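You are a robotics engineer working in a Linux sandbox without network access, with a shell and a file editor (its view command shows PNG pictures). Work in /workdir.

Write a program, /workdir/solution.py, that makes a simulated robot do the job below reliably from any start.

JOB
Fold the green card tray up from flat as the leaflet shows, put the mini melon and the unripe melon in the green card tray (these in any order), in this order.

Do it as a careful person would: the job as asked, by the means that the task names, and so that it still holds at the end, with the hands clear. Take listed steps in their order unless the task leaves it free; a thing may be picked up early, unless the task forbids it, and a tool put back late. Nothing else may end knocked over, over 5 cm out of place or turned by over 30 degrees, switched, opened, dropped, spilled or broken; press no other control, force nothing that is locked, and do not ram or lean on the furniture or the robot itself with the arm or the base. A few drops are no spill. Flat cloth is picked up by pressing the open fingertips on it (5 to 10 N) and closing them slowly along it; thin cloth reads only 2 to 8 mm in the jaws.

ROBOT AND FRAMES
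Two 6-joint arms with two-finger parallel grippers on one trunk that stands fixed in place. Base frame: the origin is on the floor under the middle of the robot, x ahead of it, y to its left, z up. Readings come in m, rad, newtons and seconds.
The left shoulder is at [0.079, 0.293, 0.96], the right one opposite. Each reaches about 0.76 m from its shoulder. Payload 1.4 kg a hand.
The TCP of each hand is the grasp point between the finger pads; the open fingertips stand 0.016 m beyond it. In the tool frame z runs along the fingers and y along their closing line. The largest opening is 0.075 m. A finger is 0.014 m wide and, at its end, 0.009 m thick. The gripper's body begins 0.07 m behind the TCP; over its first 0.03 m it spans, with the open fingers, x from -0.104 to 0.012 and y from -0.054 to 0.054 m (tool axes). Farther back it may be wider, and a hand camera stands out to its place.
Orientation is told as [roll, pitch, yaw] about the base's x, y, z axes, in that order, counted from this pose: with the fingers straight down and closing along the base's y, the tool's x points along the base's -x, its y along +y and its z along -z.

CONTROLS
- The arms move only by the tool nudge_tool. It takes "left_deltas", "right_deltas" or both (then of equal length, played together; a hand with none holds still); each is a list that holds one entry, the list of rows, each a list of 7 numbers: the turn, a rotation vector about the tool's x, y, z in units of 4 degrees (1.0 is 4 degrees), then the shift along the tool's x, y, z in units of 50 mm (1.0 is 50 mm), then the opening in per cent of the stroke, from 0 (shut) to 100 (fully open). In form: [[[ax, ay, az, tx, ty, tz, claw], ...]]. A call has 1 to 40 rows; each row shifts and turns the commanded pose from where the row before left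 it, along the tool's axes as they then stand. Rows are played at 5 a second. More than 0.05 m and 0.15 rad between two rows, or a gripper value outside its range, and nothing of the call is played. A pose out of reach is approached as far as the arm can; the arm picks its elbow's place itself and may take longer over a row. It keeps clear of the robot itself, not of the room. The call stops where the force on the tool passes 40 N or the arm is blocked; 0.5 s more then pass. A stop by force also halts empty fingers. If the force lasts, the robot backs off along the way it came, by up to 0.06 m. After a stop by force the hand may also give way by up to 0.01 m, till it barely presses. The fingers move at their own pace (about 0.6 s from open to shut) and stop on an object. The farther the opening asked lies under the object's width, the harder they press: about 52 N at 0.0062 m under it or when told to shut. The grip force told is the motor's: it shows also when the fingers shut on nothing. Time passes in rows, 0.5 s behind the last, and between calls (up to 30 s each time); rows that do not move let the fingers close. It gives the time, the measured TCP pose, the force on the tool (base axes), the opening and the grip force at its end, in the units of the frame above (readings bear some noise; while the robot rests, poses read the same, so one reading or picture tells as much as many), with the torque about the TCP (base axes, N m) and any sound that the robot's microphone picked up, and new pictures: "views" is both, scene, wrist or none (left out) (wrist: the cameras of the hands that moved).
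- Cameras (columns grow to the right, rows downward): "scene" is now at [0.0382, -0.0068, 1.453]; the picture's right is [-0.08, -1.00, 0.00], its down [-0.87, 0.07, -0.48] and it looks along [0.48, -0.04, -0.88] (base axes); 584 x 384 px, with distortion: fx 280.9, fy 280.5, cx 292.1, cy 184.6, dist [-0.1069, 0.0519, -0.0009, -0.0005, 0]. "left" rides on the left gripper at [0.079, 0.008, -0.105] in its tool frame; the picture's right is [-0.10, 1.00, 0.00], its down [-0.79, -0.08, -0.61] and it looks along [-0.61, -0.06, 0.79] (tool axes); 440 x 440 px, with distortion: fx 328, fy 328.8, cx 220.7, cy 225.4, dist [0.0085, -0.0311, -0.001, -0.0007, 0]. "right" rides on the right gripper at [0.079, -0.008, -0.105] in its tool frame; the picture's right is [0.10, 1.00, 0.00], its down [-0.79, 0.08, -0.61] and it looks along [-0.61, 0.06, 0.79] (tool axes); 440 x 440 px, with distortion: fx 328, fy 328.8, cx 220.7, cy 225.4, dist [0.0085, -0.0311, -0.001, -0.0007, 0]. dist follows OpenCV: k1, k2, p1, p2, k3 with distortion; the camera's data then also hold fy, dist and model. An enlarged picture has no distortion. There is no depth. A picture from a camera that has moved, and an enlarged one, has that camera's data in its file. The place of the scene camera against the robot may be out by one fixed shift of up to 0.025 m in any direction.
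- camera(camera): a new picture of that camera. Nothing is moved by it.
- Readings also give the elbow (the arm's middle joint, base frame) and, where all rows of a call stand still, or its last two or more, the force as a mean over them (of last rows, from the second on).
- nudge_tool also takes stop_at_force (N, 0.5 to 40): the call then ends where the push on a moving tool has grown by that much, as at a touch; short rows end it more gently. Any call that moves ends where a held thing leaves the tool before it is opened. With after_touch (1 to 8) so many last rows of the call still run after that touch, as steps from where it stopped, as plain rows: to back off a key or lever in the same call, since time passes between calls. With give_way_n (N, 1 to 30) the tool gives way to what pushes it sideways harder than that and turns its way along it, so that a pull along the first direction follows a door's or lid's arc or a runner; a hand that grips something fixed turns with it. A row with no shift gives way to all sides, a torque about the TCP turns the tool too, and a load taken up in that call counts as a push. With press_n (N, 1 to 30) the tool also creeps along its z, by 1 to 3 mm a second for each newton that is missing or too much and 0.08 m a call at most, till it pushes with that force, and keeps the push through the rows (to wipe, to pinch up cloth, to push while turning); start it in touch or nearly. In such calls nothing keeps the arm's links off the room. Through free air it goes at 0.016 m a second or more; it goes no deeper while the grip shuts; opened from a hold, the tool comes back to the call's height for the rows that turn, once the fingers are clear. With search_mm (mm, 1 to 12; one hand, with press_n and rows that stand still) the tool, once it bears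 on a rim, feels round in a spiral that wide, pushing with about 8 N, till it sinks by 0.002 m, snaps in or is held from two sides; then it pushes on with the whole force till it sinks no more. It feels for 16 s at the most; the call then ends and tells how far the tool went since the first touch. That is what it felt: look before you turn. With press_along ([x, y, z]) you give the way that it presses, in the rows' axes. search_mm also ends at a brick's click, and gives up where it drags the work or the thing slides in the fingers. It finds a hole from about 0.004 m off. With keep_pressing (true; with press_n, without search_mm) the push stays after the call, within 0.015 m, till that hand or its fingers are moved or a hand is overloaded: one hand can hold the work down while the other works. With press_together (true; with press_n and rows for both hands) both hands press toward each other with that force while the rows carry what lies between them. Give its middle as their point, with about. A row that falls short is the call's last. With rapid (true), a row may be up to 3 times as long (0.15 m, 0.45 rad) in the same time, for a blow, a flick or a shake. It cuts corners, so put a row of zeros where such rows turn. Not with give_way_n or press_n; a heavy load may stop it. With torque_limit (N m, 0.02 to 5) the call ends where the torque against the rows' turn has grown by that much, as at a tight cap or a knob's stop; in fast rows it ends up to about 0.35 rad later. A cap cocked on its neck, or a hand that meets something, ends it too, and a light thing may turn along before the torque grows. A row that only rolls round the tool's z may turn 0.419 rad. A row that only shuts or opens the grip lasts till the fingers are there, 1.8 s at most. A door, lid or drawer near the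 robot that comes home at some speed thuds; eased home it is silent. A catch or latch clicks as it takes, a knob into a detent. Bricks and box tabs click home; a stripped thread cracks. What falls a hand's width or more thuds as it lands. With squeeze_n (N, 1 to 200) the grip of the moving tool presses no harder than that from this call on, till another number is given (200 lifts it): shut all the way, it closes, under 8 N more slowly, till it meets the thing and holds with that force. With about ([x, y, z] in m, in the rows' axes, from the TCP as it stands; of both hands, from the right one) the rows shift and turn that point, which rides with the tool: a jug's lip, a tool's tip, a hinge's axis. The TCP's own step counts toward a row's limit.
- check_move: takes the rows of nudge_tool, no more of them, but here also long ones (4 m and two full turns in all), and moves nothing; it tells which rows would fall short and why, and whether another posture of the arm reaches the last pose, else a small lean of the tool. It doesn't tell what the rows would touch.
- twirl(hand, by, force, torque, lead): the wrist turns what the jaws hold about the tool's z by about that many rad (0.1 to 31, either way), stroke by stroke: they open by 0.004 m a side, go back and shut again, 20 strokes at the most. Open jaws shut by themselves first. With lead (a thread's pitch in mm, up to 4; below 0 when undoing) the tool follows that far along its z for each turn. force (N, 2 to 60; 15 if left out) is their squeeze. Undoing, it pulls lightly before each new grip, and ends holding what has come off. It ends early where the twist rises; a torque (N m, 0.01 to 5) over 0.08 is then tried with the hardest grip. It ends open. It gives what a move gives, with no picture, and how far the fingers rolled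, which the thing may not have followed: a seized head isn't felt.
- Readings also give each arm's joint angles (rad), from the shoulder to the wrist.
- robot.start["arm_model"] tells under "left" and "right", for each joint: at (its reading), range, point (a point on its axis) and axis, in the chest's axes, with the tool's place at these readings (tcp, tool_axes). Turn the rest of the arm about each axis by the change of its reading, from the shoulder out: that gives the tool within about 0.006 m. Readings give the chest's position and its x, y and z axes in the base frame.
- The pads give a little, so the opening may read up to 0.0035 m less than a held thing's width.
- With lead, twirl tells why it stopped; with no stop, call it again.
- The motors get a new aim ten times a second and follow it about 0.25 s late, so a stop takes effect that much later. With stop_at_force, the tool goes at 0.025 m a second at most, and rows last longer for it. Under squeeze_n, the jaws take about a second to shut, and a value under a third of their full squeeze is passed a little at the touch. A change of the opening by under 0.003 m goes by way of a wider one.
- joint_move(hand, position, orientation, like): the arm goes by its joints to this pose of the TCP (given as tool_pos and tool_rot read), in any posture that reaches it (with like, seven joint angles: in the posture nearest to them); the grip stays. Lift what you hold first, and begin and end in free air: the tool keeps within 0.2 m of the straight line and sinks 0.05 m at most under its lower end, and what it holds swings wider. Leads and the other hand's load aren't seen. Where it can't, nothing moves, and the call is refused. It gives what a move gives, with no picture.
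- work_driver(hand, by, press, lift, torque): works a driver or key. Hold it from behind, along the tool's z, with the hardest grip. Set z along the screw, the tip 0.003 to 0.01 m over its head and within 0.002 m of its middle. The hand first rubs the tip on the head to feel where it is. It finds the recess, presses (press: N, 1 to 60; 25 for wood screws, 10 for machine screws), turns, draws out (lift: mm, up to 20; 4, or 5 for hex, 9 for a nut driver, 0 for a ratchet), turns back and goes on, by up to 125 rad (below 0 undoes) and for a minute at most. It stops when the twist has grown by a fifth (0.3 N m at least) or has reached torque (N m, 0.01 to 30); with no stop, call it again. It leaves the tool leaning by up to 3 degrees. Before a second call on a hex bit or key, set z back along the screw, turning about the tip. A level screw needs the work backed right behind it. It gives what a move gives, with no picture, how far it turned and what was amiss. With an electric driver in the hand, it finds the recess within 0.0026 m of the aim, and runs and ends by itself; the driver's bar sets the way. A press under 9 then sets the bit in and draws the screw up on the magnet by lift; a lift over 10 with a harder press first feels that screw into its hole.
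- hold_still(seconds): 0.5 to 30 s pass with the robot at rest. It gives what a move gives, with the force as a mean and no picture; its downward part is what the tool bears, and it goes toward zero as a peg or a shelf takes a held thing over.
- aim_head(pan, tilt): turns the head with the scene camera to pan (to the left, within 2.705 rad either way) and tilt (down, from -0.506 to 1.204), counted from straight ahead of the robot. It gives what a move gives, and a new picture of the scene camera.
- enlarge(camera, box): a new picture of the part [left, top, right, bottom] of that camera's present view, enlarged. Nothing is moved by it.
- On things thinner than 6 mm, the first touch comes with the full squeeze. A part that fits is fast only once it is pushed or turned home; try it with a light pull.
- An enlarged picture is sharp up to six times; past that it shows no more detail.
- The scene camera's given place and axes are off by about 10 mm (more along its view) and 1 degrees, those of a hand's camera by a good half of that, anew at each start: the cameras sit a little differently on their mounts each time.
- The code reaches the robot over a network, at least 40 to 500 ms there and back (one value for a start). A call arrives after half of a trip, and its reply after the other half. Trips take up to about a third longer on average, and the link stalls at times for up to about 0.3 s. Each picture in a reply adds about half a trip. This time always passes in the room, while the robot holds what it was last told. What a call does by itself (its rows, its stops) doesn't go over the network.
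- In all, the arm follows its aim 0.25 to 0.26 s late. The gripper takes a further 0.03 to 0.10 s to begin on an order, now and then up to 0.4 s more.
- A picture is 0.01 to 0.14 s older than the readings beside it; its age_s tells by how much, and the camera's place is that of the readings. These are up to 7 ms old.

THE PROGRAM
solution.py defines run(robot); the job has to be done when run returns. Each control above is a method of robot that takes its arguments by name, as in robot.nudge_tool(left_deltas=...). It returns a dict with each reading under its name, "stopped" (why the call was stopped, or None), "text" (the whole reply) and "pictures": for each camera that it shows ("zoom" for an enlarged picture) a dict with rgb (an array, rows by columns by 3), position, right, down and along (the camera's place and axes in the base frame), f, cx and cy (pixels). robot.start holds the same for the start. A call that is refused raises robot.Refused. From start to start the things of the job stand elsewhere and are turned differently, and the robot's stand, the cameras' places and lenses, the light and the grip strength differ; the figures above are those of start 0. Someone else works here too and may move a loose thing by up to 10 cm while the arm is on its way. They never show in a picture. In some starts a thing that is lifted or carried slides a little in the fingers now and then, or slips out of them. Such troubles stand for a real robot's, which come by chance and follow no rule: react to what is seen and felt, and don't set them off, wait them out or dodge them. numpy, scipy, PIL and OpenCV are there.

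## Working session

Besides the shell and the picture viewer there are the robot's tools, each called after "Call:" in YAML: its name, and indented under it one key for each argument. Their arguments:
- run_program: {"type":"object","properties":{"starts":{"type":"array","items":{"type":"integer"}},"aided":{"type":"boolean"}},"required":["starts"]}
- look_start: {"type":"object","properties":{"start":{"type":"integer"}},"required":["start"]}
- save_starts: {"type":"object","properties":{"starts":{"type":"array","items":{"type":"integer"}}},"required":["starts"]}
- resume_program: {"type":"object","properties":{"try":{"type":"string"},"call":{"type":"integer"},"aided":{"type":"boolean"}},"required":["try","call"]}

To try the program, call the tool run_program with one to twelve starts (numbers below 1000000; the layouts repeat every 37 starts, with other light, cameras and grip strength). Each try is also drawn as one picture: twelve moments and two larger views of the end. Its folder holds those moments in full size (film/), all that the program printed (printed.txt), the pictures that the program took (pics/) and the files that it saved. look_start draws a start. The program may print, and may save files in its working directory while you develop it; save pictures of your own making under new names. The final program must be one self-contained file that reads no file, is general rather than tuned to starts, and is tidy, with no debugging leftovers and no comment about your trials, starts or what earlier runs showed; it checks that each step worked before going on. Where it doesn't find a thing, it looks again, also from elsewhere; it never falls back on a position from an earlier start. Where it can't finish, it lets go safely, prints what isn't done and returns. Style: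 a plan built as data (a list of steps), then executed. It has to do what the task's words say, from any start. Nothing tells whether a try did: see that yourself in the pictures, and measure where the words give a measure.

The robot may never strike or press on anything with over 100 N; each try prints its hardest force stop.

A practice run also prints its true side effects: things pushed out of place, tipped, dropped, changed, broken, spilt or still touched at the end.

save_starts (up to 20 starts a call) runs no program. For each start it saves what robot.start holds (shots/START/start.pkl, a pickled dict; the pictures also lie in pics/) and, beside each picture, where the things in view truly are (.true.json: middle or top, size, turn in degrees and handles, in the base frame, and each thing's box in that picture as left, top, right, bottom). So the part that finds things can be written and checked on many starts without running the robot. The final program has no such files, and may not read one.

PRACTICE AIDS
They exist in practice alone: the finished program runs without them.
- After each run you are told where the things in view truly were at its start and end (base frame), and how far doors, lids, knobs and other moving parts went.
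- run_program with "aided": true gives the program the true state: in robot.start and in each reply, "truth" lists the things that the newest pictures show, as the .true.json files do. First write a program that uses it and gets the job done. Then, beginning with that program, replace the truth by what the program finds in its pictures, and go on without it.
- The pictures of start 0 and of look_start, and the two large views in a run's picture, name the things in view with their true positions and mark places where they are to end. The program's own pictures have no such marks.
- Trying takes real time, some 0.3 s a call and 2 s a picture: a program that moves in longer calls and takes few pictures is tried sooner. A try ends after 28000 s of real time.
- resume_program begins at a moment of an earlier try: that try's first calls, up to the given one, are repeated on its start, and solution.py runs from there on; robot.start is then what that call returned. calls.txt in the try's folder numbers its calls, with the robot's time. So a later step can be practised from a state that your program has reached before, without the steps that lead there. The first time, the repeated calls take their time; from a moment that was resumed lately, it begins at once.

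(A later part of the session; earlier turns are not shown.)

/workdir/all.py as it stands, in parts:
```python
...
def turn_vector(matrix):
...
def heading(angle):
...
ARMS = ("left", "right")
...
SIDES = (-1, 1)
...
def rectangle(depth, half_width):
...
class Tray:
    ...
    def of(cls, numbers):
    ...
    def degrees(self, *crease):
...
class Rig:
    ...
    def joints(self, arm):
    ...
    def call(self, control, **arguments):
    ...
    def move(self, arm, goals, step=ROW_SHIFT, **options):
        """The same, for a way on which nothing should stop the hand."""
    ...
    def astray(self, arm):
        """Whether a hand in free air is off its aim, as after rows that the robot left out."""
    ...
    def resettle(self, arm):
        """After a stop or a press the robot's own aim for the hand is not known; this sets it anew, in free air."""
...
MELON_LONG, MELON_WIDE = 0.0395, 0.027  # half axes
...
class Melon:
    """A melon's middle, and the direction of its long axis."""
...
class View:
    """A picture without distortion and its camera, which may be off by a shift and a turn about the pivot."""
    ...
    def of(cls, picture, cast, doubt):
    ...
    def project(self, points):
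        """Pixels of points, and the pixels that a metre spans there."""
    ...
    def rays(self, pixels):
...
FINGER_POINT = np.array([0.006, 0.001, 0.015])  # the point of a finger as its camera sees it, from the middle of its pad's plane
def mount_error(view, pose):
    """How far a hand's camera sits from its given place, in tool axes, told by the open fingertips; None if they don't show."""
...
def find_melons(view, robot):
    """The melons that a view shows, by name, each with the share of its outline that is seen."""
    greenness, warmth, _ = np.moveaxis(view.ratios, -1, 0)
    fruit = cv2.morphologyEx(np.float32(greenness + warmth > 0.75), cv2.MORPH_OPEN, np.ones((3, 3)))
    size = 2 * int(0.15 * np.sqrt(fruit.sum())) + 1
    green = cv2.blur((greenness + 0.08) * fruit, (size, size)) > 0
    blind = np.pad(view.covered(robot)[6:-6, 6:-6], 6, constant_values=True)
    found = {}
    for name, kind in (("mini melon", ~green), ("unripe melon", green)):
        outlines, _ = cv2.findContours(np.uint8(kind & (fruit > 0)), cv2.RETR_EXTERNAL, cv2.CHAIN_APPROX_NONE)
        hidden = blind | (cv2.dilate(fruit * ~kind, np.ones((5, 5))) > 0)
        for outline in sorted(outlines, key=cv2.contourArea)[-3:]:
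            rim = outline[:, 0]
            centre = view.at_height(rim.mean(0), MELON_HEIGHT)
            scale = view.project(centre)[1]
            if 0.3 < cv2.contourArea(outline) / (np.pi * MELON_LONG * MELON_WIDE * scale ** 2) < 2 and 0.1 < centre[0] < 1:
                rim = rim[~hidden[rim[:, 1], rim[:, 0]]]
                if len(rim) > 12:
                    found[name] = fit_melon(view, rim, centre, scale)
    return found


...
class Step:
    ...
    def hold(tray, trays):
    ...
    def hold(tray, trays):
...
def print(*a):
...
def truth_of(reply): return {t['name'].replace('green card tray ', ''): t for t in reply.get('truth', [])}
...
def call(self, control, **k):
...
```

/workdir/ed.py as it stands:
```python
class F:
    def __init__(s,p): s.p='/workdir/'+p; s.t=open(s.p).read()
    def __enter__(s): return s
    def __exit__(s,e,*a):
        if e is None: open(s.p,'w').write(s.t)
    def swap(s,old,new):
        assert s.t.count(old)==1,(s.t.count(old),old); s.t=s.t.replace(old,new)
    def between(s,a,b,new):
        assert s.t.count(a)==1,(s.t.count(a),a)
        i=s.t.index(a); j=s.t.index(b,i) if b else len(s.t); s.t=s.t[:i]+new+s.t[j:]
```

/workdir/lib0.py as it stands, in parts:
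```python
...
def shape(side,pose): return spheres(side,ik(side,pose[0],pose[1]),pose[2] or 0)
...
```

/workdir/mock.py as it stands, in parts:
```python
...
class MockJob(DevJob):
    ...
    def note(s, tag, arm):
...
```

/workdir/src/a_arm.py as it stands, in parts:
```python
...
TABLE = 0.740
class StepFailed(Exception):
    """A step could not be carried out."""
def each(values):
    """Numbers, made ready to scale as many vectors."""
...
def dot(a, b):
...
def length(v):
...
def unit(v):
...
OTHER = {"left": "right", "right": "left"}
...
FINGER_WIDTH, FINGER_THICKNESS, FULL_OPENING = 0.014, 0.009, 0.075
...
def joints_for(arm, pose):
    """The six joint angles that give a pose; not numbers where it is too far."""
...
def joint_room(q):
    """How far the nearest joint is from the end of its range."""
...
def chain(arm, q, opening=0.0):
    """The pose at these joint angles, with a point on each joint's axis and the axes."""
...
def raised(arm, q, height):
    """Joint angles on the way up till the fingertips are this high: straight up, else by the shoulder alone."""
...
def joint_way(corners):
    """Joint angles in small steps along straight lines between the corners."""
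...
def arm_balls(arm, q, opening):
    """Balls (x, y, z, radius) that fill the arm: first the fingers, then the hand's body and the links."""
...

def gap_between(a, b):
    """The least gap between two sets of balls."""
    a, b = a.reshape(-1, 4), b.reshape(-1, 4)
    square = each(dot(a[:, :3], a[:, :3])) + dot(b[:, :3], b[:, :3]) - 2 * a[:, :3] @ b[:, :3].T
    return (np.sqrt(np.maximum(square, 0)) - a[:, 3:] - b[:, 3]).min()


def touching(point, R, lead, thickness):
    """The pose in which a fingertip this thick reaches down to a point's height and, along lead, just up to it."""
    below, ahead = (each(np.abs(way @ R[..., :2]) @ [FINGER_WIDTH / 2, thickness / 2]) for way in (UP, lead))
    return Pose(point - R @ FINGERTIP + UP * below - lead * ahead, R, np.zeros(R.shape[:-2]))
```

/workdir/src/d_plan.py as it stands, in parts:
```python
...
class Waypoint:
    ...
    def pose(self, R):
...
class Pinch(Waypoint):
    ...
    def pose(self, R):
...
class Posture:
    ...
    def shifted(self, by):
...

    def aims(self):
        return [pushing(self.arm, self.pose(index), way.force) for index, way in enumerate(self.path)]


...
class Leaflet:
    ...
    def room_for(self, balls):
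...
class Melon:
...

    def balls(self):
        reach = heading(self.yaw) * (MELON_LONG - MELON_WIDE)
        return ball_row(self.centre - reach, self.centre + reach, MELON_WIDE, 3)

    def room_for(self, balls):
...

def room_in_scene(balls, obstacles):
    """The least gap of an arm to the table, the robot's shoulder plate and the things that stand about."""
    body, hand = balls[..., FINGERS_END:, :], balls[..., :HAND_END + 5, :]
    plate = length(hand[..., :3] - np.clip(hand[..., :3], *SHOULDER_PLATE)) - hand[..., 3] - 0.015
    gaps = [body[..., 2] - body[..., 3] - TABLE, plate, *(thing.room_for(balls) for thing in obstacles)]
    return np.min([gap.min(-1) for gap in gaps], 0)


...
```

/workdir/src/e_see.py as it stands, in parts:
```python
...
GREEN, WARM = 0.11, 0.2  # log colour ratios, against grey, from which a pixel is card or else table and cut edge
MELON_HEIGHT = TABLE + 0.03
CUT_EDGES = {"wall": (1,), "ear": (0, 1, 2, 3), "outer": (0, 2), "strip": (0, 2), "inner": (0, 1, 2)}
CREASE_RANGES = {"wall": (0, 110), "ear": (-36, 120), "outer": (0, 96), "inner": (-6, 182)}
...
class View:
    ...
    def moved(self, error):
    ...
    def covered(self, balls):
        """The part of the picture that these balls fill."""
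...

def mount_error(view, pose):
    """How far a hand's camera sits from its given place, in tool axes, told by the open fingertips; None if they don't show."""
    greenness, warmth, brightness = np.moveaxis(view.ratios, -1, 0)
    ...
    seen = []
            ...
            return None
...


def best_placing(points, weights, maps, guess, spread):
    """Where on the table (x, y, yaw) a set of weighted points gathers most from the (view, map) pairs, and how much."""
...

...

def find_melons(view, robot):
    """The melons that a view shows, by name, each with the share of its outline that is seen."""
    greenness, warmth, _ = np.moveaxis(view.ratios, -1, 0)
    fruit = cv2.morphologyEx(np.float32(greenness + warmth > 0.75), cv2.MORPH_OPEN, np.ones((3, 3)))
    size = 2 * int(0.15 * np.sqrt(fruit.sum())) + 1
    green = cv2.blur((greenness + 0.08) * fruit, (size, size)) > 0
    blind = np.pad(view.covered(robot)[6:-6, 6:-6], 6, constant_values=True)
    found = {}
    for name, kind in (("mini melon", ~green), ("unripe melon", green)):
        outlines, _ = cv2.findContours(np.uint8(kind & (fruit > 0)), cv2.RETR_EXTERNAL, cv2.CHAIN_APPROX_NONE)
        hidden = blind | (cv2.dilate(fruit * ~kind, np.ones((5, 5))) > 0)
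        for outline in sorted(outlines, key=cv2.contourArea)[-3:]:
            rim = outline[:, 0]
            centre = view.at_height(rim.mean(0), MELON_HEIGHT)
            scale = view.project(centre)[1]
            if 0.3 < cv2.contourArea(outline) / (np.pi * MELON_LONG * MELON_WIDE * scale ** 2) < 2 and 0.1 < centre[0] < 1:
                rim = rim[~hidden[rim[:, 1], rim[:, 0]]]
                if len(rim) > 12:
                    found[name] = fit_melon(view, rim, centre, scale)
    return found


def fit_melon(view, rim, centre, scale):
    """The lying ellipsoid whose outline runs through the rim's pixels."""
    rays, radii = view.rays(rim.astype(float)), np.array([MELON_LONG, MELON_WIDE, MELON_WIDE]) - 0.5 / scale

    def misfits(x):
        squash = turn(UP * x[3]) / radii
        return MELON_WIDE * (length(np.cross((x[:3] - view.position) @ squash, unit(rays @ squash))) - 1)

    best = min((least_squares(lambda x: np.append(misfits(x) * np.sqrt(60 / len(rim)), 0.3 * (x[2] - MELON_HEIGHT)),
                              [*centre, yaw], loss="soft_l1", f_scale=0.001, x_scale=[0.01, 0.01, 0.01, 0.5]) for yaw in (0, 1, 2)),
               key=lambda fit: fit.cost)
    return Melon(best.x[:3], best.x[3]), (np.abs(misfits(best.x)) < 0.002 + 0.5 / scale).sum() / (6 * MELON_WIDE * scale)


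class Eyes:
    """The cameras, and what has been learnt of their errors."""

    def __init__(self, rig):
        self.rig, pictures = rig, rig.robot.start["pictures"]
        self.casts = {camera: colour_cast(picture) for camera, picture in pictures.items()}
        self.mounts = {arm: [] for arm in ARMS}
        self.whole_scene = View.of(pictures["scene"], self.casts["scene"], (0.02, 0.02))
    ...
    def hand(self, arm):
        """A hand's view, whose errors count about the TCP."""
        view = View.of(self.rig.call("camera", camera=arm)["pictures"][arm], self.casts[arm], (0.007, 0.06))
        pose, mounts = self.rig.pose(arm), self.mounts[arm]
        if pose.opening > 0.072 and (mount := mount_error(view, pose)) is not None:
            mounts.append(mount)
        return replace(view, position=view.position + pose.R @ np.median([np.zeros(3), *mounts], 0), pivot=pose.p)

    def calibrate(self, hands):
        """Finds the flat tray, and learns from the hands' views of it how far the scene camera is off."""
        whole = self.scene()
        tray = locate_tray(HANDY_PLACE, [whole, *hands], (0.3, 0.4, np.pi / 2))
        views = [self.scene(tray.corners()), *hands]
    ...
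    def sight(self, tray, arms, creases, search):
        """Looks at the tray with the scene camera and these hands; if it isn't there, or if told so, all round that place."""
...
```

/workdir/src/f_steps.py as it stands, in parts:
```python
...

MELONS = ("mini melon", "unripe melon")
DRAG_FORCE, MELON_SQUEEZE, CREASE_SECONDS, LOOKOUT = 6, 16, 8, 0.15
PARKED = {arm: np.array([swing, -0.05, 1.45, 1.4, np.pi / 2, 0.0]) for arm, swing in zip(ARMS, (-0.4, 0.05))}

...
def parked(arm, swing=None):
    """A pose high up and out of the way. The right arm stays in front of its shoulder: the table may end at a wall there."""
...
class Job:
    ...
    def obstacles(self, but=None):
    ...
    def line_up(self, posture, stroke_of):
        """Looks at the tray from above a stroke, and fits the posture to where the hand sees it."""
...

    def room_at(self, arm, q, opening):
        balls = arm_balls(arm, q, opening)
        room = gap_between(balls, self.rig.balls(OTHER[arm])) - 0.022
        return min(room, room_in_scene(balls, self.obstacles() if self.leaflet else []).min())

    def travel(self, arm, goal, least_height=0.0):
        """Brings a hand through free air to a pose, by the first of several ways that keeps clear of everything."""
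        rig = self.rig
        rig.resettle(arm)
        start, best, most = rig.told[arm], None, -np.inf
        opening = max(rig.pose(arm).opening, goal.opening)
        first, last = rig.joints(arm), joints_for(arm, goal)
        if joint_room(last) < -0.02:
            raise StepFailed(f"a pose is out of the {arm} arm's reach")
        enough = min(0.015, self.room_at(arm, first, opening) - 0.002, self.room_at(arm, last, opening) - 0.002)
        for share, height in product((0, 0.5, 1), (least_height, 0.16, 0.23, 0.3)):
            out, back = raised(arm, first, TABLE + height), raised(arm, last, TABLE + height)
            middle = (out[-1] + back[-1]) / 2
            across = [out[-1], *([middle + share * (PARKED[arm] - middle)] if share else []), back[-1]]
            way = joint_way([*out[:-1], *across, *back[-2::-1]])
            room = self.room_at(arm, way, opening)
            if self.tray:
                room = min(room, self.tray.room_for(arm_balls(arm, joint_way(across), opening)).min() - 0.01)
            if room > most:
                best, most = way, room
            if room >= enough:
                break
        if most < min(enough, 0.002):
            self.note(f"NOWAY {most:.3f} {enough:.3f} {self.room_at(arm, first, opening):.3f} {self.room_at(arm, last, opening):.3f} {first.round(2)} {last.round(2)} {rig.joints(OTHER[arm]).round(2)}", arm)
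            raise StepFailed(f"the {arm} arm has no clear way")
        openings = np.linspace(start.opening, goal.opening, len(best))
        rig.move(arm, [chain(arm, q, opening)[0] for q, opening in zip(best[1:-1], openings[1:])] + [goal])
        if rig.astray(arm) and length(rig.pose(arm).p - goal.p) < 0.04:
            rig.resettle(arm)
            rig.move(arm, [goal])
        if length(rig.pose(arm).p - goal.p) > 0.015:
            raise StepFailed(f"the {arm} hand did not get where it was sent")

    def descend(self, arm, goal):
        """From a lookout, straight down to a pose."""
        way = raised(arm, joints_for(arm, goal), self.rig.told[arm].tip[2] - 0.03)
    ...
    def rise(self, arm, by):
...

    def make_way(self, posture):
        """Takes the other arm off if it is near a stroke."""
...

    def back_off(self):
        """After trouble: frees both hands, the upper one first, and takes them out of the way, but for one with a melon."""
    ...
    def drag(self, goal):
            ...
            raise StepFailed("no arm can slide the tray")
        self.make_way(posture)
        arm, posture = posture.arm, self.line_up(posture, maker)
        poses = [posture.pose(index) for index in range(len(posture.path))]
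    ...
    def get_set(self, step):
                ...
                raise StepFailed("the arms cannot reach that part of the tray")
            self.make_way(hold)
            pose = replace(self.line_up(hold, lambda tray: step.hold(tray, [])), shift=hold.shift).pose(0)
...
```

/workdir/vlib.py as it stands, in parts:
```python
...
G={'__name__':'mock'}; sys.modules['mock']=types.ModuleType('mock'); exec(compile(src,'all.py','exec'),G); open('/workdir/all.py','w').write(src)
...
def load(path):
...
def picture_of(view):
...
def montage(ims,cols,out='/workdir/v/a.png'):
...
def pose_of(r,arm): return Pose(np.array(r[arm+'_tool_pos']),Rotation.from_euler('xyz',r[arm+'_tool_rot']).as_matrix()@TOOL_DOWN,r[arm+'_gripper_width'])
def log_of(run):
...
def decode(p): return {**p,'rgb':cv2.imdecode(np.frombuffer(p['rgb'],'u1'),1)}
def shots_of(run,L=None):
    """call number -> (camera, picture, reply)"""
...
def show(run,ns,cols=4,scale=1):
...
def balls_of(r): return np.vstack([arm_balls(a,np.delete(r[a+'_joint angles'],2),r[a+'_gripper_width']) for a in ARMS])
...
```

```bash
cd /workdir && python3 - <<'E'
from ed import F
with F('src/a_arm.py') as f:
    f.between('def gap_between(a, b):', 'def touching', '''def gap_between(a, b):
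    """The least gap of each set of balls in a to the set b."""
    square = each(dot(a[..., :3], a[..., :3])) + dot(b[:, :3], b[:, :3]) - 2 * a[..., :3] @ b[:, :3].T
    return (np.sqrt(np.maximum(square, 0)) - a[..., 3:] - b[:, 3]).min((-2, -1))


''')
with F('src/f_steps.py') as f:
    f.between('    def room_at(self', '    def descend', '''    def room_at(self, arm, q, opening):
        """An arm's least gap, at each of these joint angles, to the other arm and the things that stand about."""
        balls = arm_balls(arm, q, opening)
        return np.minimum(gap_between(balls, self.rig.balls(OTHER[arm])) - 0.022, room_in_scene(balls, self.obstacles() if self.leaflet else []))

    def room_over_tray(self, arm, q, opening):
        return self.tray.room_for(arm_balls(arm, q, opening)).min(-1) - 0.01 if self.tray else np.ones(q.shape[:-1])

    def way_out(self, arm, q, opening):
        """Joint angles on the way from a tight spot into free air, each step the one that gains the most room."""
        way, best = [q], -np.inf
        while len(way) < 14:
            options = joints_for(arm, chain(arm, way[-1])[0].shifted(0.015 * ALL_WAYS))
            options = np.vstack([options, way[-1] + 0.04 * np.eye(6)[:3], way[-1] - 0.04 * np.eye(6)[:3]])
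            options = options[joint_room(options) >= min(joint_room(q), 0.03)]
            merit = sum(-np.exp(-room(arm, options, opening) / 0.01) for room in (self.room_at, self.room_over_tray))
            if not len(options) or merit.max() <= best or best > -0.003:
                break
            way.append(options[merit.argmax()])
            best = merit.max()
        return way

    def travel(self, arm, goal, least_height=0.0):
        """Brings a hand through free air to a pose, by the first of several ways that keeps clear of everything."""
        rig = self.rig
        rig.resettle(arm)
        start, best, most = rig.told[arm], None, -np.inf
        opening = max(rig.pose(arm).opening, goal.opening)
        ends = rig.joints(arm), joints_for(arm, goal)
        if joint_room(ends[1]) < -0.02:
            raise StepFailed(f"a pose is out of the {arm} arm's reach")
        enough = min(0.015, *self.room_at(arm, np.array(ends), opening) - 0.002)
        for tight, share, height in product((False, True), (0, 0.5, 1), (least_height, 0.16, 0.23, 0.3)):
            if not share and height == least_height:
                exits = [self.way_out(arm, q, opening) if tight else [q] for q in ends]
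            out, back = (way[:-1] + raised(arm, way[-1], TABLE + height) for way in exits)
            middle = (out[-1] + back[-1]) / 2
            across = [out[-1], *([middle + share * (PARKED[arm] - middle)] if share else []), back[-1]]
            way = joint_way([*out[:-1], *across, *back[-2::-1]])
            room = min(self.room_at(arm, way, opening).min(), self.room_over_tray(arm, joint_way(across), opening).min())
            if room > most:
                best, most = way, room
            if room >= enough:
                break
        if most < min(enough, 0.002):
            self.note(f"NOWAY {most:.3f} {enough:.3f} {self.room_at(arm, np.array(ends), opening)} {np.round(ends, 2).tolist()} {rig.joints(OTHER[arm]).round(2)}", arm)
            raise StepFailed(f"the {arm} arm has no clear way")
        openings = np.linspace(start.opening, goal.opening, len(best))
        rig.move(arm, [chain(arm, q, opening)[0] for q, opening in zip(best[1:-1], openings[1:])] + [goal])
        if rig.astray(arm) and length(rig.pose(arm).p - goal.p) < 0.04:
            rig.resettle(arm)
            rig.move(arm, [goal])
        if length(rig.pose(arm).p - goal.p) > 0.015:
            raise StepFailed(f"the {arm} hand did not get where it was sent")

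''')
    f.between('    def make_way(self', '    def back_off', '''    def make_way(self, arm, poses, gap=0.1):
        """Takes the other arm off if it is near one of these poses of a hand, or the way up from them."""
        other = OTHER[arm]
        way = np.array([q for pose in poses for q in raised(arm, joints_for(arm, pose), TABLE + LOOKOUT)])
        if gap_between(arm_balls(arm, way, FULL_OPENING), self.rig.balls(other)).min() < gap:
            self.travel(other, parked(other))

    def let_go(self):
        if arm := self.holder:
            self.make_way(arm, [self.rig.pose(arm)], 0.07)
            self.holder = None
            self.rise(arm, 0.09)

''')
    f.swap('''        self.make_way(posture)
        arm, posture = posture.arm, self.line_up(posture, maker)''', '''        self.make_way(posture.arm, posture.ends())
        arm, posture = posture.arm, self.line_up(posture, maker)''')
    f.swap('self.make_way(hold)', 'self.make_way(hold.arm, hold.ends())')
    f.swap('''        self.make_way(posture)
        self.travel(arm, posture.pose(0))''', '''        self.make_way(arm, posture.ends())
        self.travel(arm, posture.pose(0))''')
    f.swap('''        self.make_way(posture)
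        posture = self.line_up(posture, maker)''', '''        self.make_way(arm, posture.ends())
        posture = self.line_up(posture, maker)''')
    f.swap('''PARKED = {arm''', '''ALL_WAYS = unit(np.array([way for way in product((-1, 0, 1), (-1, 0, 1), (0, 1)) if any(way)]))
PARKED = {arm''')
with F('src/d_plan.py') as f:
    f.swap('''    def aims(self):''', '''    def ends(self):
        return [self.pose(0), self.pose(-1)]

    def aims(self):''')
E
./mk.sh dev.py; (timeout 500 python3 mock.py 19 25 10 14 13 34 | cut -c1-400)
```

```text
19 (0.516,0.258,-112) 602s cpu 112 costs 2 2 3 3 1 2 2 3 0 0 0 0 0 0 0 0 to (0.426,0.168,-112)  ; to (0.426,0.168,-92) W
25 (0.274,0.144,-77)  578s cpu 78 costs 1 1 2 3 2 2 1 2 0 0 0 0 0 0 0 0 to (0.394,-0.006,-77) 
10 (0.463,0.218,-101) 597s cpu 114 costs 3 1 2 3 1 1 2 3 0 0 0 0 0 0 0 0 to (0.403,0.098,-101) 
14 (0.303,0.242,-56)  633s cpu 105 costs 2 3 2 2 3 2 1 2 0 0 0 0 0 0 0 0 to (0.333,0.122,-56) W ; to (0.423,0.092,-56) W ; to (0.363,0.122,-76) W ; ! lay the unripe melon in the tray: the hand cannot get into the tray ; Stopped: could not lay the unripe melon in the tray. Not done: put the melons in the tray.
13 (0.297,0.147,-58)  210s cpu 132 costs 1 3 4 2 inf inf inf inf to (0.297,0.057,-78) W ; ! turn in the near ear of the left end: the arms cannot reach that part of the tray ; Stopped: could not turn in the near ear of the left end. Not done: turn the ears in; close the right end; close the left end; put the melons in the tr
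34 (0.355,0.251,-13)  616s cpu 77 costs 1 1 2 2 2 1 1 2 0 0 0 0 0 0 0 0 to (0.415,0.191,-13) W ; to (0.415,0.191,-73) W ; to (0.355,0.191,-83) W
```

```bash
cd /workdir && cat > t.py <<'E'
from vlib import *
S=shots_of('048_start5'); c,p,r=S[27]
for t in r['truth']: print({k:v for k,v in t.items()})
print({k:v for k,v in p.items() if k!='rgb'})
ims=[]
for run,n in (('048_start5',27),('048_start16',27),('048_start18',60),('048_start18',121),('048_start17',27),('048_start14',27)):
    S=shots_of(run); n=min(S,key=lambda k:abs(k-n)+99*(S[k][0]=='scene')); im=show(run,[n])[0]
    for t in S[n][2]['truth']:
        if 'melon' in t['name']: b=t.get('box'); cv2.rectangle(im,tuple(map(int,b[:2])),tuple(map(int,b[2:])),(255,255,255),1)
    ims.append(im[:300])
montage(ims,3)
E
python3 t.py | cut -c1-300
```

```text
{'name': 'green card tray', 'centre': [0.314, 0.112, 0.741], 'size': [0.246, 0.138, 0.003], 'yaw': -33.0, 'tilt': 0, 'foot_top_z': [0.74, 0.743]}
{'name': 'mini melon', 'centre': [0.726, -0.048, 0.772], 'size': [0.079, 0.054, 0.054], 'yaw': 124.0, 'tilt': 1, 'foot_top_z': [0.744, 0.799]}
{'name': 'green card tray inside', 'top': [0.316, 0.116, 0.743], 'size': [0.202, 0.111], 'yaw': -33.0}
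{'name': 'unripe melon', 'centre': [0.643, -0.102, 0.772], 'size': [0.079, 0.054, 0.054], 'yaw': -56.0, 'tilt': 1, 'foot_top_z': [0.744, 0.799]}
{'name': 'melon rest', 'centre': [0.685, -0.075, 0.744], 'size': [0.1, 0.172, 0.009], 'yaw': 124.0, 'tilt': 0, 'foot_top_z': [0.74, 0.749]}
{'name': 'green card tray right inner wall', 'centre': [0.503, -0.009, 0.741], 'handles': [[0.522, -0.022, 0.741]], 'moves': 'turns', 'axis': [-0.54, -0.84, 0.0], 'pivot': [0.476, 0.008, 0.741], 'now': 0.0, 'shut_open': [90.0, 0.0]}
{'name': 'green card tray right wall top', 'centre': [0.474, 0.009, 0.741], 'moves': 'turns', 'axis': [-0.54, -0.84, 0.0], 'pivot': [0.471, 0.011, 0.741], 'now': 0.0, 'shut_open': [90.0, 0.0]}
{'name': 'green card tray right outer wall', 'centre': [0.444, 0.028, 0.741], 'moves': 'turns', 'axis': [-0.54, -0.84, 0.0], 'pivot': [0.418, 0.045, 0.741], 'now': 0.0, 'shut_open': [90.0, 0.0]}
{'name': 'green card tray right front ear', 'centre': [0.387, -0.053, 0.741], 'handles': [[0.411, -0.064, 0.741]], 'moves': 'turns', 'axis': [-0.54, -0.84, 0.0], 'pivot': [0.36, -0.038, 0.741], 'now': 0.0, 'shut_open': [90.0, 0.0]}
{'name': 'green card tray right back ear', 'centre': [0.495, 0.114, 0.741], 'handles': [[0.514, 0.096, 0.741]], 'moves': 'turns', 'axis': [-0.54, -0.84, 0.0], 'pivot': [0.47, 0.132, 0.741], 'now': 0.0, 'shut_open': [90.0, 0.0]}
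{'name': 'green card tray left back ear', 'centre': [0.241, 0.277, 0.741], 'handles': [[0.217, 0.288, 0.741]], 'moves': 'turns', 'axis': [0.54, 0.84, 0.0], 'pivot': [0.268, 0.262, 0.741], 'now': 0.0, 'shut_open': [90.0, 0.0]}
{'name': 'green card tray front wall', 'centre': [0.26, 0.028, 0.741], 'moves': 'turns', 'axis': [-0.84, 0.54, 0.0], 'pivot': [0.277, 0.054, 0.741], 'now': 0.0, 'shut_open': [90.0, 0.0]}
{'name': 'leaflet', 'centre': [0.592, 0.311, 0.873], 'size': [0.42, 0.193, 0.265], 'yaw': -25.0, 'tilt': 0, 'foot_top_z': [0.74, 1.005]}
{'name': 'green card tray back wall', 'centre': [0.369, 0.197, 0.741], 'moves': 'turns', 'axis': [0.84, -0.54, 0.0], 'pivot': [0.352, 0.17, 0.741], 'now': 0.0, 'shut_open': [90.0, 0.0]}
{'name': 'green card tray left wall top', 'centre': [0.155, 0.215, 0.741], 'moves': 'turns', 'axis': [0.54, 0.84, 0.0], 'pivot': [0.158, 0.213, 0.741], 'now': 0.0, 'shut_open': [90.0, 0.0]}
{'name': 'green card tray left outer wall', 'centre': [0.184, 0.196, 0.741], 'moves': 'turns', 'axis': [0.54, 0.84, 0.0], 'pivot': [0.211, 0.179, 0.741], 'now': 0.0, 'shut_open': [90.0, 0.0]}
{'position': array([ 0.545, -0.054,  0.909]), 'right': array([0.744, 0.452, 0.493]), 'down': array([ 0.08 , -0.791,  0.606]), 'along': array([ 0.664, -0.411, -0.625]), 'f': 328.0, 'cx': 220.7, 'cy': 225.4, 'fy': 328.8, 'dist': array([ 0.009, -0.031, -0.001, -0.001,  0.   ]), 'model': 'radial', 'age_Traceback (most recent call last):
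  File "/workdir/t.py", line 9, in <module>
    if 'melon' in t['name']: b=t.get('box'); cv2.rectangle(im,tuple(map(int,b[:2])),tuple(map(int,b[2:])),(255,255,255),1)
                                                                            ~^^^^
TypeError: 'NoneType' object is not subscriptable
```

```bash
cd /workdir && cat > t.py <<'E'
from vlib import *
import os
rims=[]
def grab(view,rim,centre,scale): rims.append((view,rim,centre,scale)); return Melon(centre,0),1
G['fit_melon']=grab
data=[]
for run in sorted(os.listdir('runs'))[-10:]:
    L=log_of(run); casts=L[0][2]; S=shots_of(run,L); mounts={a:[] for a in ARMS}; T={}
    for n,(c,p,r) in S.items():
        T.update(truth_of(r))
        if c=='scene': continue
        v=View.of(decode(p),casts[c],(.007,.06)); pose=pose_of(r,c)
        if pose.opening>.072 and (m:=mount_error(v,pose)) is not None: mounts[c].append(m)
        v=replace(v,position=v.position+pose.R@np.median([np.zeros(3),*mounts[c]],0),pivot=pose.p)
        rims.clear(); found=find_melons(v,balls_of(r))
        for (view,rim,centre,scale) in rims:
            name=min(MELONS,key=lambda k:length(np.array(T[k]['centre'])-centre) if k in T else 9)
            if name in T and scale>1000 and len(rim)>5*.027*scale: data.append((run,n,c,name,replace(view,ratios=view.ratios[:1,:1]),rim,np.array(T[name]['centre']),np.radians(T[name]['yaw']),pose))
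    print(run,{a:(np.array(m)*1e3).round().tolist()[:6] for a,m in mounts.items()})
pickle.dump([(a,b,c,d,(v.f,v.centre,v.position,v.R),rim,tc,ty,(p.p,p.R)) for a,b,c,d,v,rim,tc,ty,p in data],open('v/rims.pkl','wb')); print(len(data))
E
python3 t.py | cut -c1-330
cat > t1.py <<'E'
from vlib import *
D=pickle.load(open('v/rims.pkl','rb'))
def fit(d,T,bias):
    run,n,c,name,vv,rim,tc,ty,pose=d; view=View(None,*vv,None,None); rays=unit(view.rays(rim[::3].astype(float)))
    t=np.linspace(-T,T,15); r=MELON_WIDE-(MELON_WIDE+T-MELON_LONG)*(t/T)**2
    def mis(x):
        C=x[:3]+each(t)*heading(x[3])-view.position
        return (length(np.cross(C[None],rays[:,None]))-r).min(1)-bias*length(x[:3]-view.position)/view.f
    f=least_squares(mis,[*tc,ty],loss='soft_l1',f_scale=.001,x_scale=[.01,.01,.01,.5]); return f.x,np.median(np.abs(mis(f.x))),view
for T in (.021,.019,.017,.015,.013):
  for bias in (-.5,.5):
    R=[fit(d,T,bias) for d in D]; along=[]; drift=[]
    for i,(d,(x,res,view)) in enumerate(zip(D,R)):
        along.append((d[3][0],(x[:3]-d[6])@unit(d[6]-view.position)))
        for j in range(i):
            e=D[j]
            if e[0]==d[0] and e[3]==d[3] and e[2]==d[2] and d[1]-e[1]==2 and length(turn_vector(e[8][1].T@d[8][1]))<.1: drift.append((x[:3]-R[j][0][:3])@unit(d[6]-view.position))
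    print(T,bias,'res',[round(np.median([r[1] for r,d in zip(R,D) if d[3][0]==k])*1e3,2) for k in 'mu'],'along',[np.percentile([a for n,a in along if n==k],[15,50,85]).round(4)*1e3 for k in 'mu'],'drift',len(drift),np.percentile(drift,[15,50,85])*1e3)
E
python3 t1.py
```

```text
048_start0 {'left': [], 'right': [[-7.0, 9.0, 4.0]]}
048_start11 {'left': [], 'right': [[-6.0, 5.0, 16.0], [-6.0, 5.0, 16.0], [-6.0, 5.0, 17.0], [-7.0, 5.0, 16.0], [-6.0, 5.0, 17.0]]}
048_start14 {'left': [], 'right': []}
048_start16 {'left': [], 'right': [[-12.0, 7.0, 20.0], [-1.0, 1.0, 7.0], [-2.0, 1.0, 7.0], [-2.0, 1.0, 7.0]]}
048_start17 {'left': [], 'right': [[-2.0, -1.0, 2.0], [-2.0, 0.0, 8.0], [-2.0, -1.0, 3.0], [-2.0, -1.0, 3.0], [-3.0, -2.0, 2.0], [-4.0, -2.0, 3.0]]}
048_start18 {'left': [[-5.0, 0.0, 2.0], [-5.0, 0.0, 3.0], [-7.0, 1.0, 3.0], [-7.0, 1.0, 3.0], [-7.0, 1.0, 2.0], [-7.0, 1.0, 2.0]], 'right': [[-5.0, 3.0, 7.0], [-5.0, 3.0, 8.0], [-6.0, 3.0, 8.0]]}
048_start29 {'left': [], 'right': [[-4.0, -3.0, 14.0], [-2.0, -4.0, 14.0], [-5.0, -3.0, 14.0], [-5.0, -3.0, 14.0]]}
048_start34 {'left': [[-6.0, 2.0, 8.0], [-6.0, 1.0, 8.0]], 'right': [[3.0, 2.0, -6.0], [-11.0, 9.0, 13.0], [-9.0, 9.0, 12.0], [3.0, 2.0, -6.0], [3.0, 2.0, -6.0]]}
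048_start5 {'left': [], 'right': [[-17.0, 7.0, 19.0], [-1.0, 1.0, 2.0], [-1.0, 1.0, 3.0], [-1.0, 0.0, 3.0], [-1.0, 1.0, 3.0], [-1.0, 0.0, 1.0]]}
048_start6 {'left': [], 'right': []}
90
0.021 -0.5 res [np.float64(1.18), np.float64(1.32)] along [array([-18.8, -13.1,   2.7]), array([-14.1,  -6.5,   5.9])] drift 25 [-0.467  0.484  4.508]
0.021 0.5 res [np.float64(1.27), np.float64(1.37)] along [array([-13. ,  -8.6,   8. ]), array([-8.2, -1.9, 11.5])] drift 25 [-0.477  0.266  3.465]
0.019 -0.5 res [np.float64(1.11), np.float64(1.23)] along [array([-17.4, -11.8,   4. ]), array([-12.5,  -5.1,   6.7])] drift 25 [-0.463  0.45   4.264]
0.019 0.5 res [np.float64(1.16), np.float64(1.31)] along [array([-11.8,  -7.4,   9.3]), array([-6.7, -0.8, 12.2])] drift 25 [-0.481  0.241  3.292]
0.017 -0.5 res [np.float64(0.94), np.float64(1.07)] along [array([-15.3, -10. ,   5.9]), array([-9.9, -2.4,  8.1])] drift 25 [-0.457  0.336  3.96 ]
0.017 0.5 res [np.float64(0.99), np.float64(1.16)] along [array([-9.7, -5.4, 11.3]), array([-4.5,  1.1, 13.9])] drift 25 [-0.468  0.     3.03 ]
0.015 -0.5 res [np.float64(0.81), np.float64(0.94)] along [array([-11.7,  -7.1,   9.3]), array([-5.8,  0.6, 11.2])] drift 25 [-0.429  0.391  3.495]
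0.015 0.5 res [np.float64(0.88), np.float64(1.0)] along [array([-6.3, -2.4, 15.2]), array([-0.9,  5.5, 17.8])] drift 25 [-0.592 -0.094  2.559]
0.013 -0.5 res [np.float64(0.79), np.float64(0.85)] along [array([-7.5, -2.7, 14.6]), array([-0.9,  5.2, 16.1])] drift 25 [-0.35   0.147  3.299]
0.013 0.5 res [np.float64(0.9), np.float64(0.91)] along [array([-1.8,  2.3, 20.3]), array([ 4. , 11.9, 26. ])] drift 25 [-1.07  -0.179  2.089]
```

```bash
cd /workdir && cat > t.py <<'E'
from vlib import *
import os
ims=[]
for run in ('048_start34','048_start11','048_start14','048_start0'):
    L=log_of(run); casts=L[0][2]; S=shots_of(run,L)
    for arm in ARMS:
        vs=[(View.of(decode(p),casts[c],(.007,.06)),pose_of(r,c)) for n,(c,p,r) in S.items() if c==arm and n<20]
        m=np.mean([v.ratios for v,_ in vs],0); v,pose=vs[0]
        im=picture_of(replace(v,ratios=m)); im=np.clip(255*(im/160.)**.6,0,255).astype('u1')
        tips=pose.p+np.array([(FINGER_POINT+[0,pose.opening/2,0])*[1,s,1] for s in SIDES])@pose.R.T
        for px in v.project(tips)[0]: cv2.circle(im,px.round().astype(int).tolist(),2,(0,0,255),-1)
        ims.append(im[140:380].copy()); cv2.putText(ims[-1],run[4:]+arm,(4,16),0,.5,(255,255,255),1)
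montage(ims,2)
E
python3 t.py
```

```text
(no output)
```

View /workdir/v/a.png

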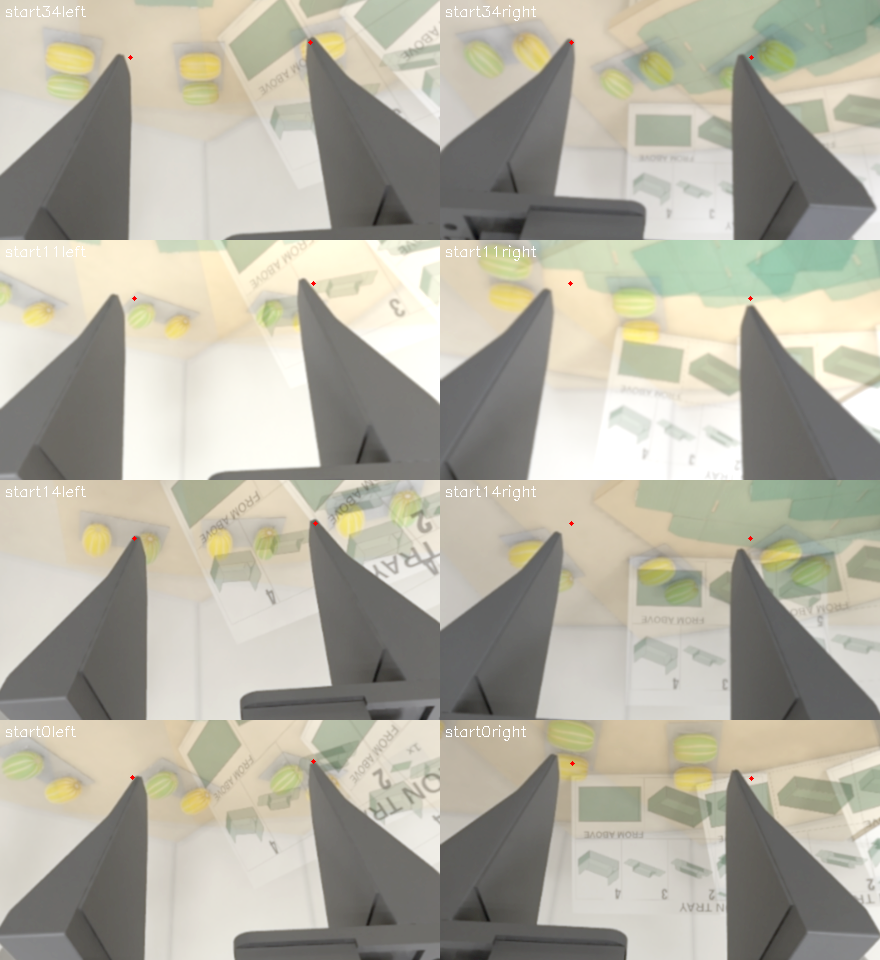

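```bash
cd /workdir && python3 - <<'E'
from ed import F
with F('src/e_see.py') as f:
    f.between('def mount_error(view, pose):', 'def best_placing', '''def mount_error(views, pose):
    """How far a hand's camera sits from its given place, in tool axes, told by its open fingertips: these are
    dark and grey in all of its views. The pose is that of the last view."""
    greenness, warmth, brightness = np.moveaxis(np.max([view.ratios for view in views], 0), -1, 0)
    tips = pose.p + np.array([(FINGER_POINT + [0, pose.opening / 2, 0]) * [1, s, 1] for s in SIDES]) @ pose.R.T
    view, seen = views[-1], []
    for column, row in view.project(tips)[0].round().astype(int):
        window = np.s_[row - 45:row + 80, column - 45:column + 45]
        dark = (greenness[window] < 2 * GREEN) & (warmth[window] < 1.5 * WARM) & (brightness[window] < np.percentile(brightness[window][-15:], 25) + 0.5)
        _, labels = cv2.connectedComponents(cv2.morphologyEx(np.uint8(dark), cv2.MORPH_OPEN, np.ones((3, 3))))
        finger = labels == np.bincount(labels[-1], labels[-1] > 0).argmax()
        top = finger.any(1).argmax()
        if not (0 < top < 90 and 7 < finger[top + 12].sum() < 24):
            return np.zeros(3)
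        seen.append([column - 45 + np.nonzero(finger[top:top + 3])[1].mean(), row - 45 + top - 0.5])
    rays = unit(view.rays(np.array(seen)))
    across = np.eye(3) - rays[:, :, None] * rays[:, None, :]
    position = np.linalg.solve(across.sum(0), (across @ each(tips)).sum(0))[:, 0]
    return (position - view.position) @ pose.R


''')
    f.swap("self.mounts = {arm: [] for arm in ARMS}", "self.mounts = dict.fromkeys(ARMS, np.zeros(3))")
    f.between('''        """A hand's view, whose errors''', '    def calibrate', '''        """A hand's view, whose errors count about the TCP."""
        view = View.of(self.rig.call("camera", camera=arm)["pictures"][arm], self.casts[arm], (0.007, 0.06))
        pose = self.rig.pose(arm)
        return replace(view, position=view.position + pose.R @ self.mounts[arm], pivot=pose.p)

    def learn_mount(self, arm, views, poses):
        """Learns how a hand's camera sits from its first views, taken with open jaws at these poses; gives them, set right."""
        self.mounts[arm] = mount_error(views, poses[-1])
        return [replace(view, position=view.position + pose.R @ self.mounts[arm]) for view, pose in zip(views, poses)]

''')
E
cat > t.py <<'E'
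from vlib import *
import os
rims=[]
def grab(view,rim,centre,scale): rims.append((view,rim,centre,scale)); return Melon(centre,0),1
G['fit_melon']=grab
data=[]
for run in sorted(os.listdir('runs'))[-10:-1]:
    L=log_of(run); casts=L[0][2]; S=shots_of(run,L); mounts={}; T={}
    for arm in ARMS:
        vs=[(View.of(decode(p),casts[c],(.007,.06)),pose_of(r,c)) for n,(c,p,r) in S.items() if c==arm and n<20]
        mounts[arm]=mount_error([v for v,_ in vs],vs[-1][1])
        print(run,arm,(mounts[arm]*1e3).round(),[(mount_error([v],p)*1e3).round().astype(int).tolist() for v,p in vs])
    for n,(c,p,r) in S.items():
        T.update(truth_of(r))
        if c=='scene': continue
        v=View.of(decode(p),casts[c],(.007,.06)); pose=pose_of(r,c)
        v=replace(v,position=v.position+pose.R@mounts[c],pivot=pose.p)
        rims.clear(); found=find_melons(v,balls_of(r))
        for (view,rim,centre,scale) in rims:
            name=min(MELONS,key=lambda k:length(np.array(T[k]['centre'])-centre) if k in T else 9)
            if name in T and scale>1000 and len(rim)>5*.027*scale: data.append((run,n,c,name,replace(view,ratios=view.ratios[:1,:1]),rim,np.array(T[name]['centre']),np.radians(T[name]['yaw']),pose))
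pickle.dump([(a,b,c,d,(v.f,v.centre,v.position,v.R),rim,tc,ty,(p.p,p.R)) for a,b,c,d,v,rim,tc,ty,p in data],open('v/rims.pkl','wb')); print(len(data))
E
python3 t.py | cut -c1-330; sed -i 's/for T in (.021,.019,.017,.015,.013)/for T in (.015,.0135)/; s/for bias in (-.5,.5)/for bias in (-1,0)/' t1.py; python3 t1.py
```

```text
048_start0 left [ 2. -2. -2.] [[2, -1, -3], [2, -2, -3], [0, 0, 0]]
048_start0 right [-3.  7.  0.] [[-3, 8, 0], [-9, 9, 5], [-3, 7, 0]]
048_start11 left [-5.  6.  6.] [[-6, 6, 6], [-5, 6, 6], [-5, 6, 6]]
048_start11 right [-6.  5. 16.] [[-13, 9, 24], [0, 0, 0], [-6, 5, 16]]
048_start14 left [ 1. -1. -2.] [[5, -4, -16], [1, -1, -1], [1, -1, -2]]
048_start14 right [2. 5. 6.] [[2, 5, 6], [2, 5, 6], [0, 0, 0]]
048_start16 left [-2.  5. -3.] [[-2, 5, -4], [-2, 5, -4], [-2, 5, -4]]
048_start16 right [-1.  1.  6.] [[-1, 1, 6], [-1, 1, 6], [-1, 1, 6]]
048_start17 left [-3. -3.  3.] [[-3, -3, 2], [-3, -3, 2], [-3, -3, 2]]
048_start17 right [-2. -1.  2.] [[-3, -2, 3], [0, 0, 0], [-2, -2, 2]]
048_start18 left [-6. -0.  3.] [[-5, 1, 2], [-5, 0, 2], [-6, 0, 2]]
048_start18 right [-5.  3.  7.] [[-5, 3, 7], [0, 0, 0], [-6, 3, 7]]
048_start29 left [10. -1.  2.] [[10, -1, 1], [0, 0, 0], [0, 0, 0]]
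048_start29 right [-4. -3. 14.] [[-5, -3, 14], [0, 0, 0], [-4, -3, 14]]
048_start34 left [-6.  1.  7.] [[-6, 1, 7], [-7, 2, 8], [0, 0, 0]]
048_start34 right [ 3.  2. -6.] [[0, 0, 0], [3, 2, -6], [-14, 10, 17]]
048_start5 left [5. 7. 2.] [[5, 7, 1], [3, 7, 3], [0, 0, 0]]
048_start5 right [-1. -0.  2.] [[-1, 1, 2], [-2, 1, 2], [-1, 0, 2]]
86
0.015 -1 res [np.float64(0.79), np.float64(0.95)] along [array([-14.6,  -7.5,   3.7]), array([-7.5, -0.1,  8. ])] drift 25 [-0.362  0.147  3.983]
0.015 0 res [np.float64(0.85), np.float64(1.01)] along [array([-8.8, -2.3, 10.2]), array([-1.2,  4.9, 15.7])] drift 25 [-0.381  0.099  3.236]
0.0135 -1 res [np.float64(0.71), np.float64(0.85)] along [array([-11.5,  -3.9,   8.1]), array([-3.3,  4.4, 13. ])] drift 25 [-0.34   0.203  3.529]
0.0135 0 res [np.float64(0.78), np.float64(0.96)] along [array([-5.6,  2.5, 15. ]), array([ 2.8,  9.1, 21.5])] drift 25 [-0.612 -0.011  3.004]
```

```bash
cd /workdir && python3 - <<'E'
from ed import F
with F('src/e_see.py') as f:
    f.between('def find_melons(view, robot):', 'class Eyes:', '''def find_melons(view, robot):
    """The melons that a view shows, by name, each with the share of its outline that is seen."""
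    greenness, warmth, _ = np.moveaxis(view.ratios, -1, 0)
    fruit = cv2.morphologyEx(np.float32(greenness + warmth > 0.75), cv2.MORPH_OPEN, np.ones((3, 3)))
    size = 2 * int(0.15 * np.sqrt(fruit.sum())) + 1
    green = cv2.blur((greenness + 0.08) * fruit, (size, size)) > 0
    blind = np.pad(view.covered(robot)[6:-6, 6:-6], 6, constant_values=True)
    found = {}
    for name, kind, glow in zip(MELONS, (~green, green), (0.0, -1.2)):
        outlines, _ = cv2.findContours(np.uint8(kind & (fruit > 0)), cv2.RETR_EXTERNAL, cv2.CHAIN_APPROX_NONE)
        hidden = blind | (cv2.dilate(fruit * ~kind, np.ones((5, 5))) > 0)
        rims = [outline[~hidden[outline[:, 0, 1], outline[:, 0, 0]], 0] for outline in sorted(outlines, key=cv2.contourArea)[-3:]]
        sights = [fit_melon(view, rim, glow) for rim in rims if len(rim) > 16]
        if sights := [(melon, share) for melon, share in sights if share > 0.3 and abs(melon.centre[2] - MELON_HEIGHT) < 0.045]:
            found[name] = max(sights, key=lambda sight: sight[1])
    return found


def fit_melon(view, rim, glow):
    """The lying melon whose outline runs through the rim's pixels; by its colour it looks about glow pixels larger than it is."""
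    middle, radius = cv2.minEnclosingCircle(np.float32(rim))
    distance = 0.034 * view.f / radius
    rays = unit(view.rays(rim[::len(rim) // 100 + 1].astype(float)))
    height_doubt = 0.004 + view.doubt[0] + view.doubt[3] * distance

    def misfits(x):
        balls = Melon(x[:3], x[3]).balls(9)
        return (length(np.cross(balls[:, :3] - view.position, rays[:, None])) - balls[:, 3]).min(1) * view.f / distance - x[4]

    def costs(x):
        noise = 0.5 + 0.001 * view.f / distance
        robust = np.arctan(misfits(x) / noise) * np.sqrt(40 / len(rays))
        return [*robust, (x[2] - MELON_HEIGHT) / height_doubt, (x[4] - glow) / 0.6]

    centre = view.position + unit(view.rays(np.array(middle))) * distance
    best = min((least_squares(costs, [*centre, yaw, glow], x_scale=[0.01, 0.01, 0.01, 0.5, 1], max_nfev=30) for yaw in (0, 1, 2)),
               key=lambda fit: fit.cost)
    scale = view.project(best.x[:3])[1]
    return Melon(best.x[:3], best.x[3]), (np.abs(misfits(best.x)) < 1 + 0.002 * scale).mean() * min(len(rim) / (6 * MELON_WIDE * scale), 1)


''')
    f.swap('MELON_HEIGHT = TABLE + 0.03\n', 'MELONS = ("mini melon", "unripe melon")\nMELON_HEIGHT = TABLE + 0.031\n')
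with F('src/d_plan.py') as f:
    f.between('    def balls(self):\n        reach', 'def room_in_scene', '''    def balls(self, count=3):
        along = np.linspace(-1, 1, count)
        radii = MELON_WIDE - 0.0015 * along ** 2
        return np.column_stack([self.centre + each(along * (MELON_LONG - radii[0])) * heading(self.yaw), radii])

    def room_for(self, balls):
        return np.min([length(balls[..., :3] - own[:3]) - own[3] for own in self.balls()], 0) - balls[..., 3]


@dataclass
class Ground:
    """What a melon lies on, for fingertips that may just graze it."""
    height: float

    def room_for(self, balls):
        return 2 * (balls[..., 2] - balls[..., 3] - self.height)


''')
with F('src/f_steps.py') as f:
    f.swap('MELONS = ("mini melon", "unripe melon")\n', '')
E
cat > t1.py <<'E'
from vlib import *
import os
from multiprocessing import Pool
def one(run):
    L=log_of(run); casts=L[0][2]; S=shots_of(run,L); mounts={}; T={}; out=[]
    se=[it[2] for it in L if it[0]=='calibrate'][0]; nc=[it[1] for it in L if it[0]=='calibrate'][0]
    for arm in ARMS:
        vs=[(View.of(decode(p),casts[c],(.007,.06)),pose_of(r,c)) for n,(c,p,r) in S.items() if c==arm and n<20]
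        mounts[arm]=mount_error([v for v,_ in vs],vs[-1][1])
    for n,(c,p,r) in S.items():
        T.update(truth_of(r))
        if c=='scene': v=View.of(decode(p),casts[c],(.001,.002)).moved(se)
        else:
            v=View.of(decode(p),casts[c],(.007,.06)); pose=pose_of(r,c); v=replace(v,position=v.position+pose.R@mounts[c],pivot=pose.p)
        t0=time.time(); found=find_melons(v,balls_of(r)); dt=time.time()-t0
        for k in MELONS:
            if k not in T: continue
            tc=np.array(T[k]['centre']); px,sc=v.project(tc); vis=(px>20).all() and (px<np.array(v.ratios.shape[1::-1])-20).all() and not v.covered(balls_of(r))[int(px[1]),int(px[0])] and tc[2]<.79
            if k in found:
                m,sh=found[k]; d=m.centre-tc; out.append((run,n,c,k[0],length(tc-v.position),sh,d@unit(tc-v.position),length(d),d[2],(np.degrees(m.yaw)-T[k]['yaw']+90)%180-90,dt))
            elif vis: out.append((run,n,c,k[0],length(tc-v.position),0,0,0,0,0,dt))
    return out
R=sum(Pool(2).map(one,sorted(os.listdir('runs'))[-10:-1]),[])
for name,sel in (('scene',lambda r:r[2]=='scene'),('far',lambda r:r[2]!='scene' and r[4]>.32),('near',lambda r:r[2]!='scene' and r[4]<=.32)):
    for k in 'mu':
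        A=np.array([r[4:] for r in R if sel(r) and r[3]==k]); ok=A[:,1]>0; P=lambda c,s=1e3:(np.percentile(A[ok,c],[2,15,50,85,98])*s).round().astype(int)
        print(name,k,ok.sum(),'missed',(~ok).sum(),'share',P(1,100),'along',P(2),'dist',P(3),'z',P(4),'yaw',P(5,1),'t',A[:,6].max().round(1))
print([(r[0][9:],r[1],r[2][0],r[3],round(r[4],2)) for r in R if r[5]==0])
print([(r[0][9:],r[1],r[2][0],r[3],round(r[4],2),round(r[5],2),round(r[7]*1e3)) for r in R if r[7]>.035 and (r[2]=='scene' or r[4]<.32)])
E
python3 t1.py | sed 's/np.float64//g'
```

```text
scene m 44 missed 0 share [ 37  66 100 100 100] along [ -8  -3   1   8 141] dist [  3   5   8  15 141] z [-132   -2    0    2    5] yaw [-18  -2   1   3  28] t 0.3
scene u 57 missed 0 share [ 43  67  91 100 100] along [ -7  -5  -2   3 150] dist [  5   6   9  11 151] z [-136    0    1    4    7] yaw [-5 -3 -1  1 10] t 0.3
far m 68 missed 9 share [ 39  74  98 100 100] along [-488   -4   12   28   47] dist [  9  15  34  57 543] z [-43 -39  -4  12  32] yaw [-80  -6  -1   2  11] t 0.5
far u 70 missed 3 share [ 64  80 100 100 100] along [-36 -23 -12   0  20] dist [ 3 14 30 47 87] z [-33 -19   0  23  36] yaw [-12  -5  -1   3  27] t 0.5
near m 53 missed 1 share [ 49  77  93 100 100] along [-10  -8   2  18 753] dist [   5    9   17   23 1398] z [-22  -3   7  13  21] yaw [-29  -8  -1   2  50] t 0.6
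near u 53 missed 0 share [ 37  76  88  99 100] along [-6 -3  5 19 26] dist [ 4  8 16 28 34] z [-21 -18   4   8   9] yaw [-11  -7  -1   1   5] t 0.6
[('0', 12, 'l', 'm', (0.76)), ('0', 48, 'l', 'm', (0.76)), ('0', 73, 'l', 'm', (0.76)), ('11', 8, 'l', 'm', (0.86)), ('11', 10, 'l', 'm', (0.83)), ('11', 10, 'l', 'u', (0.79)), ('11', 12, 'l', 'm', (0.82)), ('11', 12, 'l', 'u', (0.78)), ('14', 8, 'l', 'u', (0.7)), ('16', 27, 'r', 'm', (0.2)), ('17', 8, 'l', 'm', (0.83)), ('17', 10, 'l', 'm', (0.8)), ('17', 12, 'l', 'm', (0.8))]
[('0', 64, 'l', 'm', (0.31), (0.74), 36), ('11', 34, 's', 'u', (0.98), (0.43), 133), ('11', 56, 'r', 'u', (0.25), (0.37), 38), ('14', 35, 's', 'm', (0.62), (0.41), 136), ('16', 34, 's', 'u', (1.26), (0.69), 155), ('16', 57, 'l', 'm', (0.13), (0.88), 1413), ('16', 58, 's', 'm', (1.31), (0.74), 157), ('16', 70, 'l', 'm', (0.24), (0.86), 1382), ('16', 72, 'l', 'm', (0.24), (0.84), 1399), ('17', 60, 's', 'm', (0.83), (0.62), 139), ('34', 34, 's', 'm', (0.98), (0.5), 139), ('5', 35, 's', 'u', (0.89), (0.51), 154)]
```

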